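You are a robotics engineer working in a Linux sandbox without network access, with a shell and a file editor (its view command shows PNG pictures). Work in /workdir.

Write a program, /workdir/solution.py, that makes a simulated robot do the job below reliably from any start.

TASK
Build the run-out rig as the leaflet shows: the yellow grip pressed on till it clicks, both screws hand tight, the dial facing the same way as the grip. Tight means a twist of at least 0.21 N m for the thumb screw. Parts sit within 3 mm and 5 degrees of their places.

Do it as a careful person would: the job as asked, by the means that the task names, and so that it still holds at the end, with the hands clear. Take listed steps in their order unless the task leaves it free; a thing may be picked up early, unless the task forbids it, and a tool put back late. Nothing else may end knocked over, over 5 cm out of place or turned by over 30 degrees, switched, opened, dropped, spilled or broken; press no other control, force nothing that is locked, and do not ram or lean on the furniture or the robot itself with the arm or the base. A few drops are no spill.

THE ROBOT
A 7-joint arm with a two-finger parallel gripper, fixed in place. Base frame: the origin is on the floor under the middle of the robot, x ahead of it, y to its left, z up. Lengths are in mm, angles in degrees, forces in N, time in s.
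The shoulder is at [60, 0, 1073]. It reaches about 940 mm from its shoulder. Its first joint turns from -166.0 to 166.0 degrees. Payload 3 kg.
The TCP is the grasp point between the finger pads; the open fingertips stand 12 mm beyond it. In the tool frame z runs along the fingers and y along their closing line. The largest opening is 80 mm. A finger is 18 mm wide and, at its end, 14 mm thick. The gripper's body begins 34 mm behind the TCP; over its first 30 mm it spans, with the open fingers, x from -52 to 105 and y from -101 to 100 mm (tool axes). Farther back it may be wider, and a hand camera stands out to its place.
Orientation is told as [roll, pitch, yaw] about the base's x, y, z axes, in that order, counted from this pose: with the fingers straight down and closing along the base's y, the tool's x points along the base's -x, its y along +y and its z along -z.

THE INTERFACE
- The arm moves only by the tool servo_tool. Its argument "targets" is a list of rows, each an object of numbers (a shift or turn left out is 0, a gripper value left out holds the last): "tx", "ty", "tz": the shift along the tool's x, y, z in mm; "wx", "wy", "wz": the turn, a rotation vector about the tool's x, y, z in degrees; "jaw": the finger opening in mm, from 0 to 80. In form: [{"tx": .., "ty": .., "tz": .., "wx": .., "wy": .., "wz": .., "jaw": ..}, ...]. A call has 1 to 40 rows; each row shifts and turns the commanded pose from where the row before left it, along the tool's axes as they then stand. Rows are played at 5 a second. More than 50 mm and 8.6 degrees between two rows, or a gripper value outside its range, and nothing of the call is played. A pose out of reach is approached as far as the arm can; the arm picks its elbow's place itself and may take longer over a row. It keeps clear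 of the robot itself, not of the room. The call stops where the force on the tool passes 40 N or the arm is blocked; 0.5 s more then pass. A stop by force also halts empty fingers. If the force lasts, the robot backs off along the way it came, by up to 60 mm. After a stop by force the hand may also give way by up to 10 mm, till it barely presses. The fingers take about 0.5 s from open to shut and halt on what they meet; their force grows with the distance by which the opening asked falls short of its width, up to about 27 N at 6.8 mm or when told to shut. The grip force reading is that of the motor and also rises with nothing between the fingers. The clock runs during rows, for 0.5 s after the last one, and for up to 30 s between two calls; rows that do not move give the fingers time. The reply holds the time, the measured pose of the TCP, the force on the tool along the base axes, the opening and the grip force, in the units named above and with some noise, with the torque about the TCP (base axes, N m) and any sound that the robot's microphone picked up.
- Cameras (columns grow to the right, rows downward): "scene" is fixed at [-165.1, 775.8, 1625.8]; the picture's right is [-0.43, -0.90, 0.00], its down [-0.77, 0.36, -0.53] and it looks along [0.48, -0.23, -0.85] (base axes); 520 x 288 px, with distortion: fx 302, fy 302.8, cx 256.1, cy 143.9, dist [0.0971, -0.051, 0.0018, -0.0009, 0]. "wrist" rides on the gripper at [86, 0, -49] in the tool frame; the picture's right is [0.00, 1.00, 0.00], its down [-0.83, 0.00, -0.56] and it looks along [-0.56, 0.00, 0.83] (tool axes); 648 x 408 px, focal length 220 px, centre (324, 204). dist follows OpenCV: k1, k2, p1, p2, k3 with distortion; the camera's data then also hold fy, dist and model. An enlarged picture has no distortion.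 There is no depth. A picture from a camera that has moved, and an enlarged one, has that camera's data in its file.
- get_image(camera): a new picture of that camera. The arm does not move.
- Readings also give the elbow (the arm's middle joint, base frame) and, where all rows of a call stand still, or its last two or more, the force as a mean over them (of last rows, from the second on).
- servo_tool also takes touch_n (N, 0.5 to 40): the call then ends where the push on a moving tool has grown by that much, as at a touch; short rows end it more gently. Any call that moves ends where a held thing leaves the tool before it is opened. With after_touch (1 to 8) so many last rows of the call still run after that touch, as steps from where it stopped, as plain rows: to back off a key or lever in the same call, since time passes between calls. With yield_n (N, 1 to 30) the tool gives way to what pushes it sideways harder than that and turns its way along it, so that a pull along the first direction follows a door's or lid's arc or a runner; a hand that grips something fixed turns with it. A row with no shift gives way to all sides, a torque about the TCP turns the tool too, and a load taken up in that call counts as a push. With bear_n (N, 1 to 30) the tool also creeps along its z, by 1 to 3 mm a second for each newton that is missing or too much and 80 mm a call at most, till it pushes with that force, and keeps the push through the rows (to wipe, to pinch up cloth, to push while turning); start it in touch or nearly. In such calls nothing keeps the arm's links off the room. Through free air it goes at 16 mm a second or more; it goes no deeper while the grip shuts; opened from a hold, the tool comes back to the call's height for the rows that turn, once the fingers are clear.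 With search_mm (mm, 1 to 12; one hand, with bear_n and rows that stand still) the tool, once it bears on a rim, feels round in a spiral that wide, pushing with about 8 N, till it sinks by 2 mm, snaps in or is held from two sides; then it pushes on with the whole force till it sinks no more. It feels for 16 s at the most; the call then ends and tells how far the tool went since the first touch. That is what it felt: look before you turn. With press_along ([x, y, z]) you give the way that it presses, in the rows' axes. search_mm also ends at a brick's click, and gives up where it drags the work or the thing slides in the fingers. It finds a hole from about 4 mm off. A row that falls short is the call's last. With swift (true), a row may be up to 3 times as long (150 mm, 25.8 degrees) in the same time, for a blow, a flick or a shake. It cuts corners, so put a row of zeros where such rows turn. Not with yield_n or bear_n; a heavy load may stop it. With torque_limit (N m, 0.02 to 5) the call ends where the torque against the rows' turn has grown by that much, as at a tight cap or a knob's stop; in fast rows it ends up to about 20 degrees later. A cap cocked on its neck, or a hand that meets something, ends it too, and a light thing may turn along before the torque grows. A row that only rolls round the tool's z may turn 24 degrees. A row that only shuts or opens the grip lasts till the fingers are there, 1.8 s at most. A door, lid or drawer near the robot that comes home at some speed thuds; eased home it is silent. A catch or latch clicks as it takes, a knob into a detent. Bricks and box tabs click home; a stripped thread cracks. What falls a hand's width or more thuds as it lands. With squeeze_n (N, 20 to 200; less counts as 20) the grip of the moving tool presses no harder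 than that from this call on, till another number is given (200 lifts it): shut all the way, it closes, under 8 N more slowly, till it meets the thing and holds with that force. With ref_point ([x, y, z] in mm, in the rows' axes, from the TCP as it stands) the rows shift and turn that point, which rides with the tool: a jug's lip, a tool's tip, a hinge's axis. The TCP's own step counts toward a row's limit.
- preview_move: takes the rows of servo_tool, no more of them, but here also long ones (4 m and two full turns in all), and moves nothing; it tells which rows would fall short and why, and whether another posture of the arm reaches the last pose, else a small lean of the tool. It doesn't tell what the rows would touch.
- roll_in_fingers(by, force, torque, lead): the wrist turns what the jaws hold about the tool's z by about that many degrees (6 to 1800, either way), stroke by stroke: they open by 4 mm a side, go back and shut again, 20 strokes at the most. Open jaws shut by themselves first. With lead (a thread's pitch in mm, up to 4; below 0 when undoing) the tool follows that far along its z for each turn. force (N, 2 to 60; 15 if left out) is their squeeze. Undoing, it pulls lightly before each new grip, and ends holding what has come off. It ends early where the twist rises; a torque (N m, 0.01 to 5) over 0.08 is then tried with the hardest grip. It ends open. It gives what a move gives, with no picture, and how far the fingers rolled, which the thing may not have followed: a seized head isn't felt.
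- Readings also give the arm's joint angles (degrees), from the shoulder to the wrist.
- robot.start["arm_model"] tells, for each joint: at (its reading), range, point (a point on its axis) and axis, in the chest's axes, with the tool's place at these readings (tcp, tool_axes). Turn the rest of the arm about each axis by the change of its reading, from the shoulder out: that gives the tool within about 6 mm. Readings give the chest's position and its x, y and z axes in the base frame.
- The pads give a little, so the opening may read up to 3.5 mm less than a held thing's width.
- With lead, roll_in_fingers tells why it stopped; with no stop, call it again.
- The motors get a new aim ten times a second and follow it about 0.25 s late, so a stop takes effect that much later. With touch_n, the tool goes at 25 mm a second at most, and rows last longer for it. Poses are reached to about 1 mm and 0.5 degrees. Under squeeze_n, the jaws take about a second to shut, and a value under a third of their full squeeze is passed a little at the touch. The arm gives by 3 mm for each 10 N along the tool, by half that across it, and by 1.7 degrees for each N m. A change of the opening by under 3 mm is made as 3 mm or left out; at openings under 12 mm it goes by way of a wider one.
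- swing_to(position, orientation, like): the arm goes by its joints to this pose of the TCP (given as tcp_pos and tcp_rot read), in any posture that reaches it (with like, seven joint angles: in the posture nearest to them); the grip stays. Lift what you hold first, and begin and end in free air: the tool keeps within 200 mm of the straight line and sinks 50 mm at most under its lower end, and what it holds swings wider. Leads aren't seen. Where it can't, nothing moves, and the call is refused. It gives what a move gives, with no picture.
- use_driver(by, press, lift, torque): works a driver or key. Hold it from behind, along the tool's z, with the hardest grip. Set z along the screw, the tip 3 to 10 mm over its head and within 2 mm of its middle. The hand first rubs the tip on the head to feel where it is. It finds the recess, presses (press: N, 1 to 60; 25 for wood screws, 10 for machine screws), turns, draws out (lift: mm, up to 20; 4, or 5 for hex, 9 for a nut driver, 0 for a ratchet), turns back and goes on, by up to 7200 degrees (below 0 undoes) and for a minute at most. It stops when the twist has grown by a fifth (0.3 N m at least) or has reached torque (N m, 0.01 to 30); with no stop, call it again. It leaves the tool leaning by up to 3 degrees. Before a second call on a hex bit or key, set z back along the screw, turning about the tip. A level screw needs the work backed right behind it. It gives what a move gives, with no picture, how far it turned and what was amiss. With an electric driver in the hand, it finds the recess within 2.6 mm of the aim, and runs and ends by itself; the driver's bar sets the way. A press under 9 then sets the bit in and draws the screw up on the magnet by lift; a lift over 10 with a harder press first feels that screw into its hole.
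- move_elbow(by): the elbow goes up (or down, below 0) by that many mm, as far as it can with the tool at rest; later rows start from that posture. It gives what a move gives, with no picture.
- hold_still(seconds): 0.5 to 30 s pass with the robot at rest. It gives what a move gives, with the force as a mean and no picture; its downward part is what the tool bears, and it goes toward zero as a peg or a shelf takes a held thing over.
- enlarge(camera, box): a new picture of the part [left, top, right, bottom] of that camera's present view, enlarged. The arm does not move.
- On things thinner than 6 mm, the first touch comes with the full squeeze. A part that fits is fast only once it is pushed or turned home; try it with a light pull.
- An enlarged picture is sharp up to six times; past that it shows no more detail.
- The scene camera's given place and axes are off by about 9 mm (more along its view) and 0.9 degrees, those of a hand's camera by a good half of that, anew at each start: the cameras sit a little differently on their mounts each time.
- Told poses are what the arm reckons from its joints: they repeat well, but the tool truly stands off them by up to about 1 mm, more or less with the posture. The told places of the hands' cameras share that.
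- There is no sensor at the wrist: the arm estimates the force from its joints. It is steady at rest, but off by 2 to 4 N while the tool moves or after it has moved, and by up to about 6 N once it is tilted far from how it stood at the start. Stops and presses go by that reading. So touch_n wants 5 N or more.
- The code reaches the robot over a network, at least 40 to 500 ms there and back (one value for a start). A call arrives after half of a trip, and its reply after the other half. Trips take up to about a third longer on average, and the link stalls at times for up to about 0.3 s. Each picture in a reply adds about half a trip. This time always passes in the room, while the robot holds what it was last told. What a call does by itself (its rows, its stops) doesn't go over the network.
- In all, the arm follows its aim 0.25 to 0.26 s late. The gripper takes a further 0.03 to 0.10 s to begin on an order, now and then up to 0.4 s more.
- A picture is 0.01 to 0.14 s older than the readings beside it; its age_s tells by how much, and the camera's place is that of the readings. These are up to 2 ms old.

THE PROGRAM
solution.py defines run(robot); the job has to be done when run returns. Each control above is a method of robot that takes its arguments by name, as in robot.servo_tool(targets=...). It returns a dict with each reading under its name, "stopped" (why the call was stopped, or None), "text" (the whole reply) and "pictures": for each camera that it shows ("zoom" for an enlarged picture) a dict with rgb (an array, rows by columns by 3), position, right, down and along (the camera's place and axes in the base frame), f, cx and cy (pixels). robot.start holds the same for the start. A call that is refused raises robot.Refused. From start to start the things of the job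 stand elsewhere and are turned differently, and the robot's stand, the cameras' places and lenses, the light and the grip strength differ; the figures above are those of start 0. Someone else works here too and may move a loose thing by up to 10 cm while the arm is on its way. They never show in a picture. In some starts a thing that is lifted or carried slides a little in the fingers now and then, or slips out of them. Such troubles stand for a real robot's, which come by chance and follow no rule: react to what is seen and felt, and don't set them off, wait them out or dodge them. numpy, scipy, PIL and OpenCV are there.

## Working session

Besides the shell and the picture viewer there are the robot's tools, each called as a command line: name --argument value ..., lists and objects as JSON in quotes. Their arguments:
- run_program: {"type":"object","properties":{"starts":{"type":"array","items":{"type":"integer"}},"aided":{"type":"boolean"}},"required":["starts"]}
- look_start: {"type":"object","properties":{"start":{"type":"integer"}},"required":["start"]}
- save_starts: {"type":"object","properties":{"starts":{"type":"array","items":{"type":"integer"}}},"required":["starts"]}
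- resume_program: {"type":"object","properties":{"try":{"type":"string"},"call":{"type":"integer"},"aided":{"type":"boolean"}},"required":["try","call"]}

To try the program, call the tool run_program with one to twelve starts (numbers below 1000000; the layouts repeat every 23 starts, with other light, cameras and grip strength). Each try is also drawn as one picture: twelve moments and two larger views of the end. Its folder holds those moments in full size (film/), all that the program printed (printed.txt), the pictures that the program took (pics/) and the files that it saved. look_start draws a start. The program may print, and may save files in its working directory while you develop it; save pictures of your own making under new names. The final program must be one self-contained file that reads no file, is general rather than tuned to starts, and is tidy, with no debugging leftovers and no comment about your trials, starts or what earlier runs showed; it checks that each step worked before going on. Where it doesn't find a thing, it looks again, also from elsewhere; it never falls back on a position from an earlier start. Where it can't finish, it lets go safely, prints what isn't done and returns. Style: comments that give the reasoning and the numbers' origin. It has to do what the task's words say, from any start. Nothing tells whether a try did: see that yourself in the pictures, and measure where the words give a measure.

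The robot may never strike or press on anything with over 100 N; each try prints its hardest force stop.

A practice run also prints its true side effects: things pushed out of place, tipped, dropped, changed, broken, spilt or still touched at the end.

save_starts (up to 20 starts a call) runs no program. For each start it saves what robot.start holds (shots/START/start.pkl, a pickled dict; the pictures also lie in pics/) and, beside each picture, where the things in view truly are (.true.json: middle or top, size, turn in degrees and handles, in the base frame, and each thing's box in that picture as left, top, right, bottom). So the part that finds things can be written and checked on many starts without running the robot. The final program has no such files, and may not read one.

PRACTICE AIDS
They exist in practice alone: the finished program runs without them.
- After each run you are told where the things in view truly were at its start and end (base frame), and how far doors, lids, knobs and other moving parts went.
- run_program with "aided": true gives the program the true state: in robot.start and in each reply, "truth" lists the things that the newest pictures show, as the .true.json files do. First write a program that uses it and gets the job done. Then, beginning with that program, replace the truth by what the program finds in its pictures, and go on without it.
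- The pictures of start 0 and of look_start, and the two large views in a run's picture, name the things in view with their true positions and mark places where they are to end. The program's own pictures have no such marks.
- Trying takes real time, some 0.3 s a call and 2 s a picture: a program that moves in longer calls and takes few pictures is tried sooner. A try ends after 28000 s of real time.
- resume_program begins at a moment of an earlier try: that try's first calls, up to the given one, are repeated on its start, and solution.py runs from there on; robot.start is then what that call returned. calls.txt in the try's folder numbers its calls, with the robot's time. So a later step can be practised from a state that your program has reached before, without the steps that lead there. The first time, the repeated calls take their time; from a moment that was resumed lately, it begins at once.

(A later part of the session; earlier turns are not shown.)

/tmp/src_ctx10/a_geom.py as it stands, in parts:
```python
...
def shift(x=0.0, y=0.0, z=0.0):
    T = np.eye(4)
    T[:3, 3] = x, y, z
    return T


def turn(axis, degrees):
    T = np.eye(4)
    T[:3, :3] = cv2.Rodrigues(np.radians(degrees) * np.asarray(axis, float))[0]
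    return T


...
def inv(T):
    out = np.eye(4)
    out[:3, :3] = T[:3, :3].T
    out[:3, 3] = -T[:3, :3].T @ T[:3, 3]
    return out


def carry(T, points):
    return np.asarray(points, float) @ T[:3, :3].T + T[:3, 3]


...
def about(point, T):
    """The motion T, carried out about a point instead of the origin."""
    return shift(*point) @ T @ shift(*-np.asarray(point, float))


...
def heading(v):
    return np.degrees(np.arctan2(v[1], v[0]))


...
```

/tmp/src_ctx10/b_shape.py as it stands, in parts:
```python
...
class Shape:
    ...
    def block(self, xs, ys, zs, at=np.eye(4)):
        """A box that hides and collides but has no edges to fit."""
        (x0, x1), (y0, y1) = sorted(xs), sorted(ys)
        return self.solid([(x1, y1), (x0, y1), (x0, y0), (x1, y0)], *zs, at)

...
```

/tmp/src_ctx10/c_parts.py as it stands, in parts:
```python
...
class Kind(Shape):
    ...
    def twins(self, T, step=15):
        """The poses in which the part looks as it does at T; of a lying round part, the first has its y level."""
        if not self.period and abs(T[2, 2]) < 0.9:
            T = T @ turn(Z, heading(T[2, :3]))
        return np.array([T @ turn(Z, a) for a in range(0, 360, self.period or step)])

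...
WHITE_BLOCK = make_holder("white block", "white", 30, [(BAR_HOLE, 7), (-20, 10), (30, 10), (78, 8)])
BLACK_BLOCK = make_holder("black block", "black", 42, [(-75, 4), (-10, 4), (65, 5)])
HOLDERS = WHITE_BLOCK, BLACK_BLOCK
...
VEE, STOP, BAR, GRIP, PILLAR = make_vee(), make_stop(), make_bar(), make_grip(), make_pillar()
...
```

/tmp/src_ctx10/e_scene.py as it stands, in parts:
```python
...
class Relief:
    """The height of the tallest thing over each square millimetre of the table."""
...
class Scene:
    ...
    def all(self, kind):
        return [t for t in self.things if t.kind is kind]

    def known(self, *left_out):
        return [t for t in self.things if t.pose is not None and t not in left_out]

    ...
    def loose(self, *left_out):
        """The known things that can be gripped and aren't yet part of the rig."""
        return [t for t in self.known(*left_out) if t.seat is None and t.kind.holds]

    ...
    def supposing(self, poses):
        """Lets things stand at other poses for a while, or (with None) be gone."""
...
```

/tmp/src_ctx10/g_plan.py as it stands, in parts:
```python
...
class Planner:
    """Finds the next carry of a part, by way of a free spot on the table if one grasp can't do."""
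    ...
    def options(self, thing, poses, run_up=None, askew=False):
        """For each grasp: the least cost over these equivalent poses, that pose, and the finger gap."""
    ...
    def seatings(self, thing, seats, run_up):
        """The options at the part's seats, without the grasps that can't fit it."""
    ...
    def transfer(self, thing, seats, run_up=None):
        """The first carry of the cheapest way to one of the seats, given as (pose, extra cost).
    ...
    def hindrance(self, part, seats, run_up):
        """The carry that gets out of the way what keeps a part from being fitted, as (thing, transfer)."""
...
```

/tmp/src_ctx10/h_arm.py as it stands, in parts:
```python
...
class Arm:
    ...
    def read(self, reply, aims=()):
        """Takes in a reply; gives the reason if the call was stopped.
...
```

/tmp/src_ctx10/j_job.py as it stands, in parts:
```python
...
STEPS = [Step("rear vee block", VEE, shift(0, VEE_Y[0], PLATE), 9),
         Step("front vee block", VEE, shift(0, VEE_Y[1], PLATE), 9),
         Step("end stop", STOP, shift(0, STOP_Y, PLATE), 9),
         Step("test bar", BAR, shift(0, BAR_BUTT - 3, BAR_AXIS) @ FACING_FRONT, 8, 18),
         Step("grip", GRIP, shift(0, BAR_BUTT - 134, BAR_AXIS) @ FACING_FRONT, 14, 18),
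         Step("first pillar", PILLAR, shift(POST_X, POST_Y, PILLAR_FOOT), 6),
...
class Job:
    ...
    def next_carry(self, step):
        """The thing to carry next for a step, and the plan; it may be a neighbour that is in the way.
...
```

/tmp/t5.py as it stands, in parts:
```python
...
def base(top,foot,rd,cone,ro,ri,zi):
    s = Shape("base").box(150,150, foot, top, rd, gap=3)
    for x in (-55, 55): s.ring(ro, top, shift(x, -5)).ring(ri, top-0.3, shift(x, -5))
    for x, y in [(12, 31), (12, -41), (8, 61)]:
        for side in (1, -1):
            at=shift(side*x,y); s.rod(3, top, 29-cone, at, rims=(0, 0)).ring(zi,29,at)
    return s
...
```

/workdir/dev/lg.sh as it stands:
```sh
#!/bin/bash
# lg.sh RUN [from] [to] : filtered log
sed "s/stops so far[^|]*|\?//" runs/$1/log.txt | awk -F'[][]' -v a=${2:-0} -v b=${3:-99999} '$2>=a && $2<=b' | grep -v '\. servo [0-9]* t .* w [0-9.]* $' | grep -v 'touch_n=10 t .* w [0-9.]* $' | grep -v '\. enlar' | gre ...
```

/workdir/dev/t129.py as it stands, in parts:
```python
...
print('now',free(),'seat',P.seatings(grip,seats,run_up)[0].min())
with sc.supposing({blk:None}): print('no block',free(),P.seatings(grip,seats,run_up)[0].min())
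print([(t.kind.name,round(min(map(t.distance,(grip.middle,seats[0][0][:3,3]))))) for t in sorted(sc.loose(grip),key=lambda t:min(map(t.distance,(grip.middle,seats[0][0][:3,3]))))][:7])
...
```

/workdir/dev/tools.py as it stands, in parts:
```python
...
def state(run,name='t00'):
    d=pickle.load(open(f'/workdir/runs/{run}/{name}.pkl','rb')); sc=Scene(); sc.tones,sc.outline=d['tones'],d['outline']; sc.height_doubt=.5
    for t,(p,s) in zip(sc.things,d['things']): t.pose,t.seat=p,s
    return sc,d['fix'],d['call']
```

```bash
cd /workdir; dev/lg.sh 032_start60 | grep -v '\. servo' | tail -n +18 | cut -c1-170 | head -150
```

```text
[28] place pillar ([479.0, 266.0, 770.0], [-0.0, -0.0, 1.0], '1.21 0.61')
[28] place test bar ([380.0, 655.0, 819.0], [-0.0, -0.0, 1.0], '1.05 0.54')
[28] place vee block ([186.0, 446.0, 757.0], [0.0, -0.0, 1.0], '1.34 0.74')
[28] place vee block ([445.0, 486.0, 757.0], [0.0, -0.0, 1.0], '1.27 0.69')
[28] place thumb screw ([837.0, 181.0, 749.0], [0.8, -0.5, 0.1], '1.31 0.59')
[28] place thumb screw ([669.0, 178.0, 749.0], [-0.9, -0.3, 0.1], '1.26 0.65')
[28] SAVED t00 real 285
[28] ===== fitting the rear vee block
[28] next_carry rear vee block vee block cost 0.0 final True w 40 rel 58.0 tilts 0 0 goal [551.9 437.1 760. ]
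[31] confirm vee block merit 1.28 pf 0.81 n 211 [0.1 0.2 0. ] [ 0. -0. 1.]
[35] home_in miss [0.2 0.6 0.4] q [ 30. 41. 22. 109. -26. 35. -135.]
[37] grip w 40.0 of 40 gap 9.0 [ 0.4 0.6 -0.3 -0.2 0.2 -0.1]
[40] measure held vee block pf 0.81 n 173 col 0.27 [ 0.4 -0.2 -0.2 0.1 -1.8 0.1]
[41] measure base pf 0.72 n 493 col 0.86 [-0.1 0.5 0.3 -0. -0. -0. ]
[46] home_in miss [ 0.3 -0. 0.2] q [ 35. 42. 8. 101. -12. 38. -84.]
[48] slide_in True gap 0.2 [0.2 0.1 0.2]
[52] measure vee block pf 0.83 n 184 col 0.52 [ 0.6 -0.1 -0.4 0.4 -0.3 -0.4]
[52] SAVED t01 real 345
[52] ===== fitting the front vee block
[52] next_carry front vee block vee block cost 0.1 final True w 40 rel 58.0 tilts 9 9 goal [601.6 385. 760. ]
[55] confirm vee block merit 1.15 pf 0.67 n 191 [59.1 47.5 -0. ] [ 0. -0. 1.]
[57] confirm vee block merit 1.16 pf 0.74 n 244 [59. 47.2 -0. ] [ 0. -0. 1.]
[62] home_in miss [ 0.1 -0.3 0.2] q [ 64. 29. 6. 126. -19. 32. -36.]
[64] grip w 40.0 of 40 gap 9.0 [-0.1 -0.3 0.5 -0.1 0.2 0. ]
[67] measure held vee block pf 0.81 n 158 col 0.42 [-0.5 -0.2 -0.1 -0.1 -1.6 -0.1]
[68] measure base pf 0.70 n 466 col 0.79 [-0. 0.1 0. 0. -0.1 0.1]
[73] home_in miss [-0. -0.2 -0.4] q [ 47. 45. -15. 96. 31. 46. 60.]
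[75] slide_in True gap 0.2 [-0. -0.2 0.2]
[79] measure vee block pf 0.89 n 184 col 0.63 [-0.2 -0.1 -0.5 -0.4 -0.1 -0.3]
[79] SAVED t02 real 411
[79] ===== fitting the end stop
[79] next_carry end stop end stop cost 0.0 final True w 30 rel 48.0 tilts 0 0 goal [531.2 458.8 760. ]
[82] confirm end stop merit 1.39 pf 0.85 n 123 [ 1.7 0.1 -0. ] [ 0. -0. 1.]
[86] home_in miss [-0.2 0.6 -0.1] q [ 90. 27. -4. 132. 5. 22. 66.]
[88] grip w 29.5 of 30 gap 9.0 [ 0.1 -0.4 -0.1 0.1 -0. 0.1]
[91] measure held end stop pf 0.71 n 49 col 0.89 [-0.1 0. -0.4 -0.2 1.1 0.1]
[92] measure base pf 0.72 n 358 col 0.48 [ 0.2 -0.4 0.2 -0.1 -0.1 0.1]
[97] home_in miss [-0. 0.3 -0.2] q [ 62. 43. -19. 100. 19. 40. 79.]
[99] slide_in True gap 0.0 [-0.2 0.3 0. ]
[103] measure end stop pf 0.80 n 103 col 0.88 [-0.3 -0.2 -0.5 -0. 0. -0.2]
[103] SAVED t03 real 462
[103] ===== fitting the test bar
[103] next_carry test bar black block cost 0.0 final False w 56 rel 74.0 tilts 0 0 goal [695.1 243.8 739.2]
[106] confirm black block merit 1.30 pf 0.76 n 308 [-0. 0. 0.3] [ 0. -0. 1.]
[110] home_in miss [-0.1 0.3 -0.3] q [ 14. 51. 12. 84. -12. 46. -107.]
[112] grip w 56.0 of 56 gap 9.0 [ 0.1 0.6 -0.2 0.2 -0.2 0.2]
[116] next_carry test bar test bar cost 3.4 final True w 12 rel 30.0 tilts 72 18 goal [538.8 450.8 786.5]
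[119] confirm test bar merit 1.11 pf 0.63 n 140 [ 0.3 0.6 -0.1] [-0. -0. 1.]
[123] home_in miss [-0.5 0.2 0.1] q [ 82. 72. -5. 53. -61. 92. -53.]
[125] grip w 11.2 of 12 gap 9.0 [-0.5 0.3 -0.3 -0.1 -0.5 -0.1]
[127] measure white block pf 0.70 n 236 col 0.70 [-0.3 -0.2 0.7 -0.3 0.8 -0.3]
[130] measure held test bar pf 0.58 n 187 col 0.76 [-1.1 -0.2 0.7 0.1 -1.4 0. ]
[132] measure held test bar pf 0.70 n 184 col 0.73 [-0.1 -0. -0. -0. -0.1 -0. ]
[133] measure base pf 0.63 n 395 col 0.73 [ 0.1 0. -0.4 -0. -0.1 0. ]
[138] home_in miss [0.9 0. 0.4] q [ 13. 44. 24. 98. -1. 44. -102.]
[140] slide_in True gap 1.2 [ 0.8 -0.4 1.2]
[144] measure test bar pf 0.46 n 248 col 0.66 [-0.4 -0.3 -0.3 -0.2 0. 0.7]
[144] SAVED t04 real 571
[144] ===== fitting the grip
[144] next_carry grip NO PLAN
[146] confirm grip merit 1.12 pf 0.62 n 151 [-0.1 -0. -0. ] [0. 0. 1.]
[146] next_carry grip NO PLAN
[146] SETBACK no grasp reaches the grip
[149] . swing 0 t 354.5 p [145.6, 441.6, 1100.0] F [-0.7, -1.8, 0.7] w 79.6 
[154] . swing 0 t 363.2 p [508.5, 24.1, 1099.3] F [-1.9, -2.3, 0.9] w 79.6 
[165] place bush ([170.0, 614.0, 752.0], [0.0, -0.0, 1.0], '1.24 0.66')
[165] ===== fitting the grip
[165] next_carry grip NO PLAN
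[167] confirm grip merit 1.16 pf 0.62 n 152 [0.3 0.1 0. ] [0. 0. 1.]
[167] next_carry grip NO PLAN
[167] SETBACK no grasp reaches the grip
[170] . swing 0 t 414.4 p [145.4, 441.0, 1099.8] F [0.7, -1.9, 1.7] w 79.6 
[175] . swing 0 t 423.2 p [508.5, 24.3, 1099.5] F [-0.9, -2.5, -1.0] w 79.6 
[188] . swing 0 t 445.7 p [-86.1, 379.8, 1097.3] F [-0.1, -3.1, 0.9] w 79.6 
[193] . swing 0 t 454.9 p [451.1, 112.5, 1097.4] F [-2.4, -3.2, 1.7] w 79.6 
[198] . swing 0 t 463.9 p [692.3, -349.7, 1115.4] F [0.1, -1.2, -1.3] w 79.6 
[207] . swing 0 t 481.7 p [233.8, 701.0, 1115.6] F [0.8, -2.5, 0.5] w 79.6 
[210] place dial ([771.0, 337.0, 750.0], [-1.0, 0.1, -0.0], '1.30 0.69')
[210] place grip ([82.0, 610.0, 749.0], [-0.0, -0.0, 1.0], '1.34 0.80')
[210] place pillar ([250.0, 650.0, 770.0], [-0.0, -0.0, 1.0], '1.24 0.62')
[210] ===== fitting the grip
[210] next_carry grip NO PLAN
[212] confirm grip merit 1.15 pf 0.60 n 151 [ 0.3 0.1 -0. ] [0. 0. 1.]
[212] next_carry grip NO PLAN
[212] SETBACK no grasp reaches the grip
[221] . swing 0 t 541.7 p [747.8, -11.3, 1110.3] F [-1.4, -4.5, 0.5] w 79.6 
[232] . swing 0 t 562.2 p [-85.7, 378.8, 1097.4] F [0.7, -3.7, 0.3] w 79.6 
[237] . swing 0 t 572.1 p [450.8, 112.6, 1097.0] F [-0.7, -4.3, 1.4] w 79.6 
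[242] . swing 0 t 581.2 p [692.0, -349.1, 1115.6] F [0.3, -2.1, -0.6] w 79.6 
[251] . swing 0 t 597.4 p [234.2, 701.3, 1115.6] F [-1.4, -2.5, -0.7] w 79.6 
[254] ===== fitting the grip
[254] next_carry grip NO PLAN
[256] confirm grip merit 1.15 pf 0.61 n 151 [-0.2 -0.2 0. ] [-0. 0. 1.]
[256] next_carry grip NO PLAN
[256] SETBACK no grasp reaches the grip
[265] . swing 0 t 648.9 p [747.8, -10.6, 1109.9] F [-0.1, -2.0, -0.2] w 79.6 
[276] . swing 0 t 669.0 p [-86.6, 379.7, 1097.0] F [-0.4, -3.1, 1.9] w 79.6 
[281] . swing 0 t 678.3 p [451.0, 113.0, 1097.5] F [-0.9, -1.9, -1.3] w 79.6 
[286] . swing 0 t 687.6 p [692.4, -349.4, 1115.9] F [-1.1, -1.2, -0.7] w 79.6 
[295] . swing 0 t 704.5 p [234.2, 700.3, 1115.5] F [-0.5, -1.4, -0.8] w 79.6 
[298] ===== fitting the grip
[298] next_carry grip NO PLAN
[300] confirm grip merit 1.15 pf 0.60 n 151 [0.3 0.1 0. ] [0. 0. 1.]
[300] next_carry grip NO PLAN
[300] SETBACK no grasp reaches the grip
[309] . swing 0 t 755.4 p [748.7, -11.6, 1110.3] F [-2.1, -2.8, 0.4] w 79.6 
[320] . swing 0 t 775.2 p [-86.2, 380.4, 1097.1] F [-0.3, -3.7, 1.9] w 79.6 
[325] . swing 0 t 784.4 p [451.0, 112.8, 1097.7] F [-1.0, -1.8, -0.2] w 79.6 
[330] . swing 0 t 793.5 p [692.3, -349.3, 1116.2] F [-1.6, -1.4, 0.3] w 79.6 
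[341] . swing 0 t 815.5 p [-199.7, 674.1, 1115.8] F [-0.3, -2.9, -0.9] w 79.6 
[342] ===== fitting the grip
[342] next_carry grip NO PLAN
[344] confirm grip merit 1.16 pf 0.62 n 151 [-0.2 0. 0. ] [0. 0. 1.]
[344] next_carry grip NO PLAN
[344] SETBACK no grasp reaches the grip
[353] . swing 0 t 862.9 p [748.7, -11.0, 1109.9] F [-0.1, -2.0, 1.8] w 79.6 
[364] . swing 0 t 882.6 p [-85.4, 379.4, 1097.8] F [-0.6, -2.6, 1.1] w 79.6 
[369] . swing 0 t 891.8 p [451.0, 112.8, 1097.4] F [-2.1, -2.0, 0.2] w 79.6 
[374] . swing 0 t 901.0 p [692.1, -349.0, 1115.6] F [-0.6, -2.1, 0.4] w 79.6 
[385] . swing 0 t 921.7 p [-199.6, 674.2, 1115.9] F [-0.8, -1.6, 0.8] w 79.6 
[386] ===== fitting the grip
[386] next_carry grip NO PLAN
[388] confirm grip merit 1.18 pf 0.62 n 151 [0. 0.1 0. ] [-0. 0. 1.]
[388] next_carry grip NO PLAN
[388] SETBACK no grasp reaches the grip
[397] . swing 0 t 964.5 p [748.3, -11.0, 1110.2] F [-2.6, -1.8, -0.8] w 79.6 
[408] . swing 0 t 984.2 p [-86.0, 380.1, 1097.6] F [-0.1, -2.5, 0.3] w 79.6 
[413] . swing 0 t 993.5 p [451.4, 112.4, 1097.1] F [-1.5, -2.9, 1.4] w 79.6 
[418] . swing 0 t 1002.5 p [692.3, -349.0, 1115.8] F [-1.0, -1.9, 0.5] w 79.6 
[429] . swing 0 t 1023.2 p [-199.9, 674.4, 1116.0] F [0.0, -2.6, 0.8] w 79.6 
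[430] place pillar ([479.0, 266.0, 770.0], [-0.0, -0.0, 1.0], '1.15 0.54')
[430] ===== fitting the grip
[430] next_carry grip NO PLAN
[432] confirm grip merit 1.15 pf 0.60 n 151 [ 0.1 -0.3 0. ] [-0. 0. 1.]
[432] next_carry grip NO PLAN
[432] SETBACK no grasp reaches the grip
```

View /workdir/runs/032_start60/film.png

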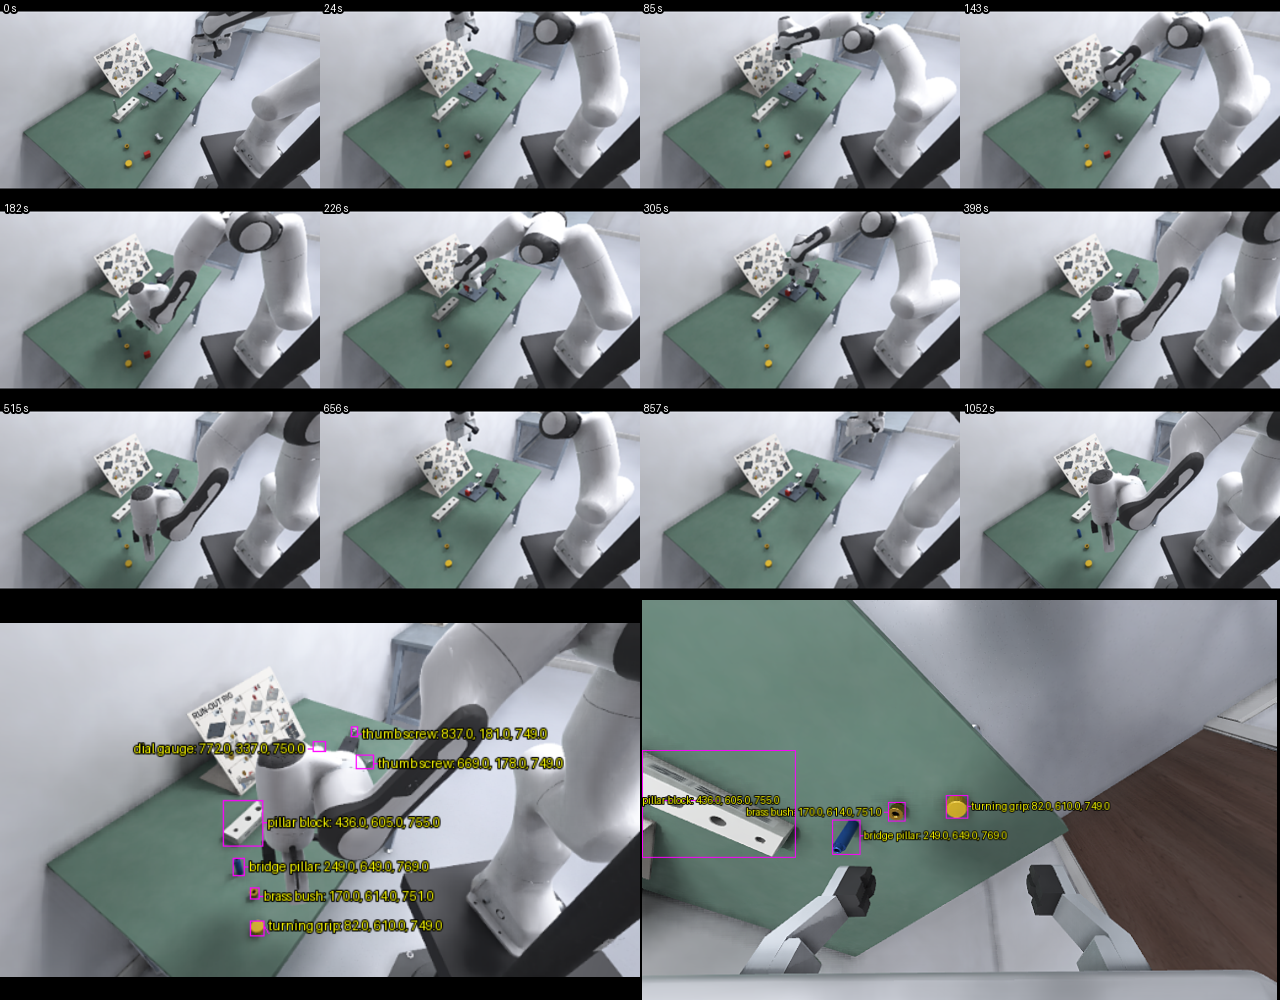

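```bash
cd /workdir; cat dev/tools.py | head -80; ls runs/032_start60 | head -30; cat dev/sens.py
```

```text
import glob, json, os, sys, pickle
for _f in sorted(glob.glob('/workdir/src/[a-y]_*.py')): exec(compile(open(_f).read(), _f, 'exec'))
np.set_printoptions(precision=2, suppress=True, linewidth=170)
def load(f, fix=np.eye(4)):
    c={a:(np.array(b) if isinstance(b,list) else b) for a,b in json.load(open(f[:-3]+'json')).items()}
    c['rgb']=cv2.imread(f)[:,:,::-1]; v=View(c,fix); v.file=f; return v
def pics(run, kind='zoom'): return sorted(glob.glob(f'/workdir/runs/{run}/pics/*_{kind}.png'))
def overlay(view, items, k=2, crop=None):
    im=cv2.resize(view.rgb[:,:,::-1],None,fx=k,fy=k,interpolation=cv2.INTER_CUBIC)
    for shape,T in items:
        _,px,_=view.edges(shape,T)
        for u,v in (px+.5)*k-.5: cv2.circle(im,(int(round(u*16)),int(round(v*16))),14,(255,0,255),-1,cv2.LINE_AA,4)
    return im
def sheet(ims, cols, out='/workdir/pics/m.png'):
    H=max(i.shape[0] for i in ims); W=max(i.shape[1] for i in ims); rows=(len(ims)+cols-1)//cols
    M=np.zeros((rows*H,cols*W,3),np.uint8)
    for k,im in enumerate(ims): M[k//cols*H:k//cols*H+im.shape[0],k%cols*W:k%cols*W+im.shape[1]]=im
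    cv2.imwrite(out,M)
def rectify(view, T, x0,x1,y0,y1, k=10, grid=5):
    xs=x0+(np.arange(int((x1-x0)*k))+.5)/k; ys=y1-(np.arange(int((y1-y0)*k))+.5)/k
    P=np.stack([*np.meshgrid(xs,ys),np.zeros((len(ys),len(xs)))],-1)
    im=cv2.remap(view.rgb[:,:,::-1].copy(),view.project(carry(T,P)).astype(np.float32),None,cv2.INTER_CUBIC)
    if grid:
        for x in np.arange(np.ceil(x0/grid)*grid,x1,grid):
            for y in np.arange(np.ceil(y0/grid)*grid,y1,grid):
                cv2.circle(im,(int((x-x0)*k),int((y1-y)*k)),2 if x==0 or y==0 else 1,(255,0,255),-1)
            if x%(2*grid)==0: cv2.putText(im,f'{x:.0f}',(int((x-x0)*k)-6,10),0,.35,(0,255,255),1)
        for y in np.arange(np.ceil(y0/grid)*grid,y1,grid):
            if y%(2*grid)==0: cv2.putText(im,f'{y:.0f}',(0,int((y1-y)*k)+4),0,.35,(0,255,255),1)
    return im
def truth(run): 
    d={}
    for t in json.load(open(f'/workdir/runs/{run}/truth0.json')): d[(t['name'],tuple(t['centre']))]=t
    return list(d.values())
RUNS=[f'010_start{s}' for s in (0,1,2,26,4,5,6,7,8,32)]+[f'011_start{s}' for s in range(10,18)]
NAMES={'rig base':BASE,'vee block':VEE,'end stop':STOP,'test bar':BAR,'bridge pillar':PILLAR,'gauge bridge':BRIDGE,'brass bush':BUSH,'dial gauge':DIAL,'turning grip':GRIP,'thumb screw':SCREW,'dial block':BLACK_BLOCK,'pillar block':WHITE_BLOCK,'leaflet':LEAFLET}
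def survey(run):
    log=json.load(open(f'/workdir/runs/{run}/log.json')); V=[load(f) for f in pics(run)]
    return [v for v,l in zip(V,log) if l[0]=='s'],[v for v,l in zip(V,log) if l[0]=='c']
def calibrated(run):
    S,C=survey(run); d=pickle.load(open(f'/tmp/scene_{run}.pkl','rb')); sc=Scene(); sc.tones,sc.outline,fix=d[-3:]
    for v in S+C: v.pose=v.told@fix
    return S,C,sc,d[:-3]
def zooms(run):
    """All enlarged pictures of a logged run by call number, as Arm.picture makes them (without the mount fix)."""
    import re
    calls=[int(l.split()[0]) for l in open(f'/workdir/runs/{run}/calls.txt') if l.split()[-1]=='enlarge']
    P={}
    for l in open(f'/workdir/runs/{run}/log.txt'):
        m=re.match(r'\[(\d+)\] +\. .* p \[([^\]]*)\]',l)
        if m: P[int(m[1])]=np.array(eval(m[2]))
    class Z_(dict):
        def __missing__(s,n):
            v=load(files[n]); p=P[max(k for k in P if k<n)]
            v.told[:3,3]=p+v.told[:3,:3]@-inv(CAMERA)[:3,3]; v.pose=v.told.copy(); v.tool=v.told@inv(CAMERA)
            v.blockers=[(PALM,v.tool),*((FINGER,T) for T in finger_poses(v.tool,80))]; s[n]=v; return v
    files=dict(zip(calls,pics(run))); z=Z_(); z.calls=[c for c in calls if c in files]; return z
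def state(run,name='t00'):
    d=pickle.load(open(f'/workdir/runs/{run}/{name}.pkl','rb')); sc=Scene(); sc.tones,sc.outline=d['tones'],d['outline']; sc.height_doubt=.5
    for t,(p,s) in zip(sc.things,d['things']): t.pose,t.seat=p,s
    return sc,d['fix'],d['call']
calls.txt
film
film.png
log.txt
o031.jpg
o040.jpg
o041.jpg
o052.jpg
o055.jpg
o057.jpg
o067.jpg
o068.jpg
o079.jpg
o082.jpg
o091.jpg
o092.jpg
o103.jpg
o106.jpg
o119.jpg
o127.jpg
o130.jpg
o132.jpg
o133.jpg
o144.jpg
o146.jpg
o167.jpg
o212.jpg
o256.jpg
o300.jpg
o344.jpg
# sensitivity of the whole plan to pose noise: sens.py seed0 seed1 layouts...
__name__='x'
exec(open('/workdir/dev/land.py').read())
def layout(n):
    job=Job(R); sc=job.scene
    runs=[r.split('/')[-2] for r in sorted(glob.glob('/workdir/runs/03*/t00.pkl')) if int(r.split('start')[1].split('/')[0])%23==n]
    if runs:
        s2,_,_=state(runs[0]); sc.tones,sc.outline=s2.tones,s2.outline
        for t,u in zip(sc.things,s2.things): t.pose=u.pose
    else:
        d=pickle.load(open(f'/workdir/dev/scenes/scene_{RUNS[n]}.pkl','rb')); sc.tones,sc.outline,fix=d[-3:]
        for t,(_,p) in zip(sc.things,d): t.pose=p
    return job
def whole(job):
    sc=job.scene; B=sc.base.pose; out=[]; n=0
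    for step in STEPS:
        before=[t for t in sc.all(step.kind) if t.seat is None]
        ok,o=chain(job,step); n+=o.count('>')
        th=min(before,key=lambda t:np.linalg.norm(t.middle-carry(B@step.seat,step.kind.middle)))
        if not ok: th.pose=B@step.seat
        th.seat=inv(B)@th.pose; job.fitted[step]=th
        if not ok or o.count('>')>2 or 'block' in o or 'shove' in o: out.append(step.name.split()[-1]+':'+o+('' if ok else '!!!'))
        if step.kind is GRIP and job.planner.twist(th,[T @ shift(z=9) @ turn(Y, a) @ TOOL_DOWN for T in GRIP.twins(UP) for a in range(0, 360, 10)],30,(0,0)) is None: out.append('NO SETTLE!!!')
        if step is STEPS[9]:
            for s in STEPS[8:10]:
                if job.planner.twist(job.fitted[s],[shift(z=85) @ turn(Z, a) @ TOOL_DOWN for a in range(0, 360, 20)],28,(-110,110)) is None: out.append('NO TIGHTEN!!!')
        if step.kind is DIAL:
            sw=-heading(th.seat[:3,0]); gs=[shift(0, -4, 78) @ turn(Z, a) @ TOOL_DOWN for a in (90, -90)]
            if all(job.planner.twist(th,gs,56,(0,sw*k)) is None for k in (1,.5)): out.append('NO TURN!!!')
    if job.planner.twist(job.fitted[STEPS[4]],[T @ shift(z=9) @ turn(Y, a) @ TOOL_DOWN for T in GRIP.twins(UP) for a in range(0, 360, 10)],30,(0,0)) is None: out.append('no late settle')
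    return n,out
if sys.argv[0].endswith('sens.py'):
  for seed in range(int(sys.argv[1]),int(sys.argv[2])):
    for n in map(int,sys.argv[3:]):
        job=layout(n); sc=job.scene; rng=np.random.default_rng(seed*100+n); t0=time.time()
        riders={b:sc.riders(b) for b in sc.known() if b.kind in (*HOLDERS,BRIDGE)}; carried=sum(riders.values(),[])
        for t in sc.known(*carried):
            s=2.5 if t.kind is LEAFLET else .8
            M=about(t.middle,shift(*rng.normal(0,s,2))@turn(Z,rng.normal(0,.5)))
            for u in [t]+riders.get(t,[]): u.pose=M@u.pose
        k,out=whole(job); print(n,seed,f'{time.time()-t0:.0f}s',k,' | '.join(out),flush=True)
```

```bash
cd /workdir; dev/lg.sh 032_start56 | grep -n 'SETBACK\|=====' | head -40; dev/lg.sh 032_start56 | awk '/fitting the bush/{f=1} f' | head -60 | cut -c1-220
```

```text
1:[0] ===== finding the parts
24:[27] ===== fitting the rear vee block
36:[51] ===== fitting the front vee block
48:[75] ===== fitting the end stop
60:[99] ===== fitting the test bar
73:[125] ===== fitting the grip
99:[197] ===== checking the end stop
103:[200] ===== laying the bar at its stop
107:[203] ===== fitting the first pillar
119:[227] ===== fitting the second pillar
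131:[251] ===== fitting the bridge
143:[275] ===== fitting the first screw
154:[292] SETBACK the bridge is no longer where it was
164:[324] ===== fitting the first screw
178:[352] ===== fitting the second screw
192:[377] ===== tightening the first screw
206:[397] ===== tightening the second screw
220:[417] ===== fitting the bush
227:[428] SETBACK the bush has slipped out of the fingers
233:[454] ===== fitting the bush
234:[454] SETBACK a bush is not found
242:[503] ===== fitting the bush
243:[503] SETBACK a bush is not found
251:[552] ===== fitting the bush
252:[552] SETBACK a bush is not found
260:[601] ===== fitting the bush
261:[601] SETBACK a bush is not found
269:[650] ===== fitting the bush
270:[650] SETBACK a bush is not found
278:[699] ===== fitting the bush
279:[699] SETBACK a bush is not found
287:[748] ===== fitting the bush
288:[748] SETBACK a bush is not found
[417] ===== fitting the bush
[417] next_carry bush bush cost 0.4 final True w 22 rel 40.0 tilts 0 0 goal [523.9 535.9 807.2]
[420] confirm bush merit 1.19 pf 0.70 n 149 [-0.4 -0.2 0. ] [-0. -0. 1.]
[424] home_in miss [ 0.3 0.3 -0.2] q [ 28. 31. 16. 125. -19. 26. -28.]
[425] . servo 5 touch_n=8 t 1060.8 p [443.4, 396.3, 763.8] F [1.4, -1.6, 1.7] w 39.9 
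[426] grip w 20.8 of 22 gap 9.0 [-0.3 -0.4 0.5 -0. 0. -0.1]
[428] . servo 9 t 1066.0 p [499.7, 490.9, 897.9] F [-0.5, -0.7, -0.2] w 0.0 stopped in row 7: the held thing left the tool; the commanded pose is now the measured one
[428] SETBACK the bush has slipped out of the fingers
[429] . servo 6 t 1068.0 p [500.5, 491.2, 957.8] F [-0.1, -1.7, 0.9] w 0.0 heard: thud, thud
[432] . swing 0 t 1077.4 p [-1.2, 445.2, 1099.5] F [-0.3, -0.3, 0.8] w 79.9 
[437] . swing 0 t 1086.6 p [477.1, 167.0, 1099.6] F [-1.7, -1.2, 0.2] w 79.9 
[448] place bush NOT FOUND
[454] hunt bush last [499.6 490.6 885.9] LOST cpu 26 []
[454] ===== fitting the bush
[454] SETBACK a bush is not found
[456] . swing 0 t 1156.2 p [-0.9, 445.6, 1100.3] F [-3.4, -0.7, 0.2] w 79.9 
[461] . swing 0 t 1165.2 p [477.2, 167.7, 1099.4] F [0.4, -1.2, 0.2] w 79.9 
[477] . swing 0 t 1195.3 p [96.8, 405.0, 1097.2] F [0.1, -2.5, 0.0] w 79.9 
[482] . swing 0 t 1204.7 p [460.4, -71.5, 1096.8] F [-0.9, -2.7, 1.2] w 79.9 
[496] place bush NOT FOUND
[502] . swing 0 t 1253.2 p [557.0, 547.9, 1105.4] F [-2.7, -2.8, 3.5] w 79.9 
[503] hunt bush last [499.6 490.6 885.9] LOST cpu 57 []
[503] ===== fitting the bush
[503] SETBACK a bush is not found
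[505] . swing 0 t 1293.1 p [-1.4, 444.7, 1099.8] F [-3.1, 0.0, 0.7] w 79.9 
[510] . swing 0 t 1302.3 p [476.8, 167.2, 1099.4] F [-0.9, -1.9, 0.0] w 79.9 
[526] . swing 0 t 1334.0 p [97.3, 404.8, 1097.1] F [0.5, -1.0, -0.5] w 79.9 
[531] . swing 0 t 1343.5 p [460.4, -72.0, 1097.2] F [-0.4, -3.8, 1.3] w 79.9 
[545] place bush NOT FOUND
[551] . swing 0 t 1392.1 p [556.9, 547.8, 1105.1] F [-1.5, -2.8, 3.6] w 79.9 
[552] hunt bush last [499.6 490.6 885.9] LOST cpu 55 []
[552] ===== fitting the bush
[552] SETBACK a bush is not found
[554] . swing 0 t 1432.0 p [-1.5, 444.9, 1099.3] F [-0.6, -1.3, 0.9] w 79.9 
[559] . swing 0 t 1441.9 p [477.2, 167.5, 1099.9] F [-0.6, -2.4, -0.3] w 79.9 
[575] . swing 0 t 1474.5 p [96.1, 405.1, 1097.6] F [0.4, 0.6, -1.8] w 79.9 
[580] . swing 0 t 1484.1 p [460.2, -71.7, 1097.1] F [-0.6, -1.8, 0.6] w 79.9 
[594] place bush NOT FOUND
[600] . swing 0 t 1532.6 p [557.3, 547.9, 1104.6] F [-1.1, -2.2, 1.7] w 79.9 
[601] hunt bush last [499.6 490.6 885.9] LOST cpu 54 []
[601] ===== fitting the bush
[601] SETBACK a bush is not found
[603] . swing 0 t 1572.6 p [-1.0, 444.6, 1099.9] F [1.2, -1.4, 0.4] w 79.9 
[608] . swing 0 t 1582.6 p [477.2, 167.6, 1099.9] F [-1.2, -2.9, -1.9] w 79.9 
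[624] . swing 0 t 1613.7 p [97.1, 404.9, 1097.6] F [-0.1, -2.5, 1.0] w 79.9 
[629] . swing 0 t 1623.9 p [460.4, -71.4, 1097.2] F [-0.5, -0.9, 0.9] w 79.9 
[643] place bush NOT FOUND
[649] . swing 0 t 1672.4 p [557.1, 547.3, 1104.5] F [0.2, -3.0, 0.4] w 79.9 
[650] hunt bush last [499.6 490.6 885.9] LOST cpu 53 []
[650] ===== fitting the bush
[650] SETBACK a bush is not found
[652] . swing 0 t 1712.3 p [-1.2, 444.6, 1100.0] F [-1.0, -1.6, -0.5] w 79.9 
[657] . swing 0 t 1722.4 p [477.4, 167.4, 1099.6] F [-0.8, -1.1, -0.8] w 79.9 
[673] . swing 0 t 1755.1 p [96.2, 405.1, 1097.6] F [1.0, -1.4, -0.2] w 79.9 
[678] . swing 0 t 1764.5 p [460.2, -71.6, 1097.8] F [1.3, -2.6, 2.7] w 79.9 
[692] place bush NOT FOUND
[698] . swing 0 t 1812.8 p [556.9, 548.6, 1105.1] F [-0.2, -1.4, 1.9] w 79.9 
[699] hunt bush last [499.6 490.6 885.9] LOST cpu 54 []
[699] ===== fitting the bush
[699] SETBACK a bush is not found
```

```bash
cd /workdir; cat dev/land.py | head -60; cat > /tmp/d60.py <<'E'
__name__='x'
exec(open('/workdir/dev/land.py').read())
job=Job(R); sc=job.scene
s2,_,_=state('032_start60','t04'); sc.tones,sc.outline=s2.tones,s2.outline
for t,u in zip(sc.things,s2.things): t.pose,t.seat=u.pose,u.seat
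s0,_,_=state('032_start60','t00')
blk=sc.all(BLACK_BLOCK)[0]; blk.home=s0.all(BLACK_BLOCK)[0].pose
B=sc.base.pose
for t in sc.known(): print(t.kind.name, carry(inv(B),t.middle).round(), round(heading((inv(B)@t.pose)[:3,0])))
print('home',carry(inv(B),carry(blk.home,BLACK_BLOCK.middle)))
t0=time.time(); print(job.next_carry(STEPS[4]),time.time()-t0)
im=Relief(sc.known()).height; im=np.clip((im-740)*3,0,255).astype(np.uint8)
cv2.imwrite('/workdir/pics/m.png',cv2.resize(im[700:1450,500:1450][::-1],None,fx=1.2,fy=1.2))
E
OMP_NUM_THREADS=1 python3 /tmp/d60.py; cat /tmp/s1.txt /tmp/s2.txt | grep '!!!\|^14\|^10\|^15\|^8\|^20'
```

```text
# Monte Carlo of landings after a drop: can the planner get the part to its seat?
exec(open('/workdir/dev/tools.py').read())
import time
class R: start=pickle.load(open('/workdir/shots/0/start.pkl','rb')); Refused=Exception
def tilt(T): return round(angle(T[:3,2],-Z))
W={VEE:[.5,.3,.1,.1],STOP:[.3,.5,.15,.05],BAR:[1],GRIP:[.3,.3,.4],PILLAR:[.15,.85,0],BRIDGE:[1,0],SCREW:[1,0],BUSH:[.3,.2,.5],DIAL:[.7,.3]}
def setup(seed):
    rng=np.random.default_rng(seed); run=RUNS[rng.integers(18)]; job=Job(R); sc=job.scene
    job.look.vantage=job.look.confirm=lambda *a:None
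    d=pickle.load(open(f'/workdir/dev/scenes/scene_{run}.pkl','rb')); sc.tones,sc.outline,fix=d[-3:]
    for t,(n,p) in zip(sc.things,d): t.pose=p
    B=sc.base.pose; n=rng.integers(12)
    for step in STEPS[:n]:
        th=[t for t in sc.all(step.kind) if t.seat is None][0]; th.pose=B@step.seat; th.seat=step.seat
    step=STEPS[n]; kind=step.kind; th,*rest=[t for t in sc.all(kind) if t.seat is None]
    for t in rest: t.kind=make_copy(kind)
    home=th.middle; th.pose=None; relief=Relief(sc.known())
    for _ in range(50):
        far=np.linalg.norm((B[:3,3]-home)[:2]); spot=home+unit((B[:3,3]-home)*(1,1,0))*min(far,rng.exponential(110))+rng.normal(0,30,3)
        i=rng.choice(len(W[kind]),p=W[kind]); T=shift(*spot[:2],TABLE)@turn(Z,rng.uniform(0,360))@kind.rests[i]; way=carry(turn(Z,rng.uniform(0,360)),X)
        for s in range(0,60):
            P=shift(*way*s)@T; h=relief.under(carry(P,kind.hull))
            if h.max()<TABLE+1: break
            if np.ptp(h)<1 and h.max()<TABLE+45: P=shift(z=h.max()-TABLE)@P; break
        else: continue
        if sc.inset(P[:3,3])>15: break
    th.pose=P; return job,step,th,run,i,s
import copy
def make_copy(k): return copy.copy(k)
def chain(job,step):
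    sc=job.scene; o=''
    for k in range(8):
        try: t2,tr=job.next_carry(step)
        except Setback as e: return False,o+' NONE'
        if tr is None:
            p=job.planner.shove(t2)
            if p is None: return False,o+' NONE'
            t2.pose=p[1]@t2.pose; t2.pose[2,3]-=Relief(sc.known(t2)).room(t2.pose[None],t2.kind.hull,0)[0]; o+=f' shove{np.linalg.norm(p[1][:3,3]):.0f}/{tilt(p[0])}'; continue
        o+=f' {"" if t2.kind is step.kind else t2.kind.name}{tilt(t2.pose@tr.grasp)}>{tilt(tr.goal@tr.grasp)}({tr.cost:.1f})'; mv=tr.goal@inv(t2.pose)
        if t2.kind in HOLDERS:
            for r in sc.riders(t2): r.pose=mv@r.pose
        t2.pose=tr.goal
        if t2.kind is BAR and not tr.final: t2.pose=shift(z=-5)@t2.pose
        if tr.final: return True,o
    return False,o+' LOOP'
if __name__=='__main__':
  seeds=range(int(sys.argv[1]),int(sys.argv[2])) if sys.argv[1]!='l' else map(int,sys.argv[2:])
  for seed in seeds:
    job,step,th,run,i,s=setup(seed); t0=time.time(); z=th.pose[2,3]; pts=carry(th.pose,th.kind.hull)
    nb=sorted((round(float(np.linalg.norm(carry(t.pose,t.kind.skin(5))[:,None]-pts[None,::5],axis=2).min())),t.kind.name) for t in job.scene.known(th) if t.distance(th.middle)<250)[:2]
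    ok,o=chain(job,step); print(seed,'ok ' if ok else 'BAD',run[9:],step.name,f'rest{i} push{s} z{pts[:,2].min()-TABLE:.0f}',nb,o,f'{time.time()-t0:.0f}s',flush=True)
leaflet [262. -26. 132.] -85
base [ 0. -0. 14.] 0
white block [ 33. 233.  17.] -86
black block [ -30. -207.   20.] -75
bridge [-162.  -89.    6.] -26
dial [  91. -193.   10.] 42
end stop [ 0. 61. 39.] 0
grip [-220.  481.    9.] -47
bush [-153.  423.   11.] -41
pillar [-73. 394.  29.] -38
pillar [-172.  -39.   29.] -47
test bar [  0. -24.  46.] 180
vee block [  0. -41.  36.] -180
vee block [ 0. 31. 36.] 0
thumb screw [  29. -351.    9.] -75
thumb screw [ -94. -238.    9.] 153
home [  13.09 -195.09   20.14]
(<x.Thing object at 0x7f5f77efa9c0>, None) 8.82268476486206
14 0 73s 17 bar: black block0>0(0.0) 72>18(3.3) | grip: thumb screw26>26(0.8) black block0>0(0.0) 45>45(5.7) 9>9(0.5)
8 0 40s 16 grip: black block1>1(0.2) 45>44(5.0) 1>0(0.0)
10 0 39s 15 grip: white block9>9(1.4) 36>54(6.3) 9>9(0.2)
20 0 45s 17 grip: black block0>0(0.0) 45>45(5.5) 0>0(0.0) | screw: 8>8(8.5) 1>1(4.8) 46>36(1.7)
14 1 73s 17 bar: black block0>0(0.0) 72>18(3.8) | grip: thumb screw17>17(0.9) black block0>0(0.0) 45>45(5.6) 0>0(0.3)
8 1 40s 16 grip: black block1>1(0.2) 36>54(5.1) 0>0(0.0)
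10 1 43s 15 grip: white block9>9(1.8) 36>54(6.2) 9>9(0.2)
20 1 165s 17 grip: black block0>0(0.0) 45>45(5.3) 0>0(0.0) | screw: 8>8(8.5) 1>1(4.8) 46>36(1.6)
14 2 86s 17 bar: black block0>0(0.0) 72>18(3.3) | grip: thumb screw17>17(0.9) black block0>0(0.0) 45>45(5.6) 0>0(0.4)
8 2 55s 16 grip: black block1>1(0.2) 36>54(5.1) 0>0(0.0)
10 2 53s 15 grip: white block9>9(1.4) 36>54(6.3) 9>9(0.2)
20 2 66s 17 grip: black block0>0(0.0) 45>45(5.5) 0>0(0.0) | screw: 8>8(8.5) 1>1(4.8) 46>36(1.7)
14 3 90s 17 bar: black block0>0(0.0) 72>18(3.4) | grip: thumb screw17>17(0.9) black block0>0(0.0) 0>0(5.6) 54>36(2.4)
6 3 27s 11 screw: NONE!!!
8 3 40s 16 grip: black block1>1(0.2) 45>44(5.1) 1>0(0.0)
10 3 42s 15 grip: white block9>9(1.4) 36>54(6.3) 9>9(0.2)
20 3 46s 17 grip: black block0>0(0.0) 45>45(5.5) 0>0(0.0) | screw: 8>8(8.5) 1>1(4.8) 46>36(1.6)
15 0 38s 16 grip: pillar0>0(0.0) 45>45(4.9) 0>0(0.0)
15 1 47s 16 grip: pillar0>0(0.0) 45>45(4.9) 0>0(0.0) | bridge: shove30/20 0>0(1.7)
15 2 44s 17 grip: pillar0>0(0.0) 45>45(4.9) 0>0(0.0)
19 2 47s 12 grip: NONE!!! | no late settle
15 3 52s 16 grip: pillar0>0(0.0) 45>45(4.9) 0>0(0.0)
```

View /workdir/pics/m.png

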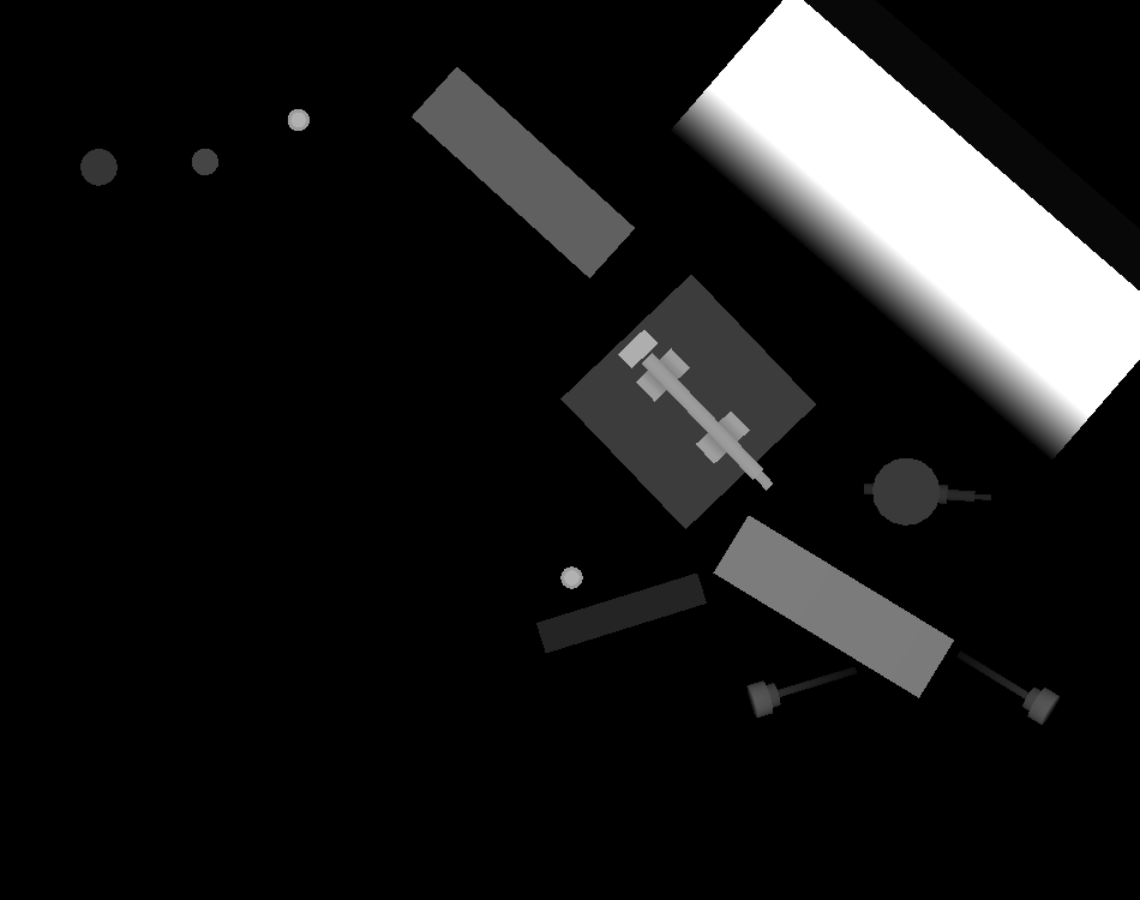

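```bash
cd /workdir; cat > /tmp/d60.py <<'E'
__name__='x'
exec(open('/workdir/dev/land.py').read())
job=Job(R); sc=job.scene; P=job.planner
s2,_,_=state('032_start60','t04'); sc.tones,sc.outline=s2.tones,s2.outline
for t,u in zip(sc.things,s2.things): t.pose,t.seat=u.pose,u.seat
s0,_,_=state('032_start60','t00')
blk=sc.all(BLACK_BLOCK)[0]; blk.home=s0.all(BLACK_BLOCK)[0].pose
B=sc.base.pose; step=STEPS[4]; grip=sc.all(GRIP)[0]
seats=[(B@step.seat,0)]; ru=-step.marks[0]*B[:3,1]
def rep(tag):
    g=P.seatings(grip,seats,ru); tr=P.transfer(grip,seats,ru); print(tag,np.isfinite(g[0]).sum(),g[0].min(),tr and (tr.cost,tr.final))
rep('as is')
with sc.supposing({blk:None}): rep('no block')
for t in sc.loose(grip,blk):
    with sc.supposing({blk:None,t:None}): rep('no block, no '+t.kind.name)
with sc.supposing(dict.fromkeys(t for t in sc.loose(grip) if t.kind is not WHITE_BLOCK)): rep('only white')
with sc.supposing(dict.fromkeys(t for t in sc.loose(grip) if t.kind not in HOLDERS)):
  for way in range(-150,-29,30):
    for yaw in (0,-12,12,-25,25):
        G=about(carry(blk.home,BLACK_BLOCK.middle),shift(*carry(B@turn(Z,way),45*X)-B[:3,3])@turn(Z,yaw))@blk.home
        with sc.supposing({blk:G}): rep(f'{way} {yaw}')
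E
OMP_NUM_THREADS=1 python3 /tmp/d60.py
```

```text
as is 0 inf None
no block 204 0.004539890642904631 (np.float64(2.2972260825773767), True)
no block, no white block 204 0.004539890642904631 (np.float64(2.2972260825773767), True)
no block, no bridge 204 0.004539890642904631 (np.float64(2.2972260825773767), True)
no block, no dial 204 0.004539890642904631 (np.float64(2.2972260825773767), True)
no block, no bush 204 0.004539890642904631 (np.float64(2.2972260825773767), True)
no block, no pillar 204 0.004539890642904631 (np.float64(2.2972260825773767), True)
no block, no pillar 204 0.004539890642904631 (np.float64(2.2972260825773767), True)
no block, no thumb screw 204 0.004539890642904631 (np.float64(2.2972260825773767), True)
no block, no thumb screw 204 0.004539890642904631 (np.float64(2.2972260825773767), True)
only white 204 0.004539890642904631 (np.float64(2.2972260825773767), True)
-150 0 0 inf None
-150 -12 0 inf None
-150 12 0 inf None
-150 -25 0 inf None
-150 25 148 0.004539890642904631 (np.float64(5.557104454648519), False)
-120 0 135 0.004539890642904631 (np.float64(5.6585589076793505), False)
-120 -12 106 0.004539890642904631 (np.float64(5.421188609665624), False)
-120 12 128 0.004539890642904631 (np.float64(5.455067114836577), False)
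-120 -25 148 0.004539890642904631 (np.float64(4.995727466248912), False)
-120 25 132 0.004539890642904631 (np.float64(5.169272212145001), False)
-90 0 148 0.004539890642904631 (np.float64(5.604227170903087), False)
-90 -12 148 0.004539890642904631 (np.float64(5.759022237995427), False)
-90 12 148 0.004539890642904631 (np.float64(5.351724666862158), False)
-90 -25 148 0.004539890642904631 (np.float64(5.033467306533847), False)
-90 25 148 0.004539890642904631 (np.float64(5.18599262065942), False)
-60 0 135 0.004539890642904631 (np.float64(5.439933122337729), False)
-60 -12 121 0.004539890642904631 (np.float64(6.021667524373723), False)
-60 12 119 0.004539890642904631 (np.float64(5.732283343533483), False)
-60 -25 148 0.004539890642904631 (np.float64(5.281878832381787), False)
-60 25 148 0.004539890642904631 (np.float64(5.209317716224452), False)
-30 0 5 0.4070503916099991 (np.float64(6.447976995135015), False)
-30 -12 164 0.0070503916099990795 (np.float64(6.531814015283303), False)
-30 12 0 inf None
-30 -25 163 0.004539890642904631 (np.float64(5.37624393330961), False)
-30 25 0 inf None
```

```bash
cd /workdir; cat >> /tmp/d60.py <<'E'
E
python3 - <<'E'
s=open('/tmp/d60.py').read().split("rep('as is')")[0]
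s+='''
_n=Planner.nudge
def nudge(self,block,offender,spot,gone,is_free):
    r=_n(self,block,offender,spot,gone,is_free); print('nudge',block.kind.name,offender.kind.name,[t.kind.name for t in gone],[t.kind.name for t in sc.things if t.pose is None], r and r.cost); return r
Planner.nudge=nudge
print(P.hindrance(grip,seats,ru))
for t in sc.loose(): 
    tr=P.transfer(t,[]); print(t.kind.name,tr and tr.cost, P.options(t,t.kind.twins(t.pose))[0].min())
'''
open('/tmp/d60b.py','w').write(s)
E
OMP_NUM_THREADS=1 python3 /tmp/d60b.py
```

```text
nudge black block black block [] [] None
nudge black block black block [] ['thumb screw'] None
nudge black block black block [] ['thumb screw', 'thumb screw'] None
nudge black block black block [] ['dial', 'thumb screw', 'thumb screw'] None
None
white block 0.01998685838716177 0.0187827202211355
black block 0.015478843710334473 5.594380935477008e-05
bridge 0.9676859980731363 0.00978829249519133
dial 0.2751348411631168 0.03367625546582512
grip 0.13916823831973751 0.00041588335000726663
bush 0.00795397224369861 3.744048941719379e-05
pillar 0.012024412257988264 0.0005552186337600742
pillar 0.052578711647476 0.016633909548883042
thumb screw 0.8209097996974348 0.3411635124547769
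thumb screw 0.13932287278654867 0.0052165977859882084
```

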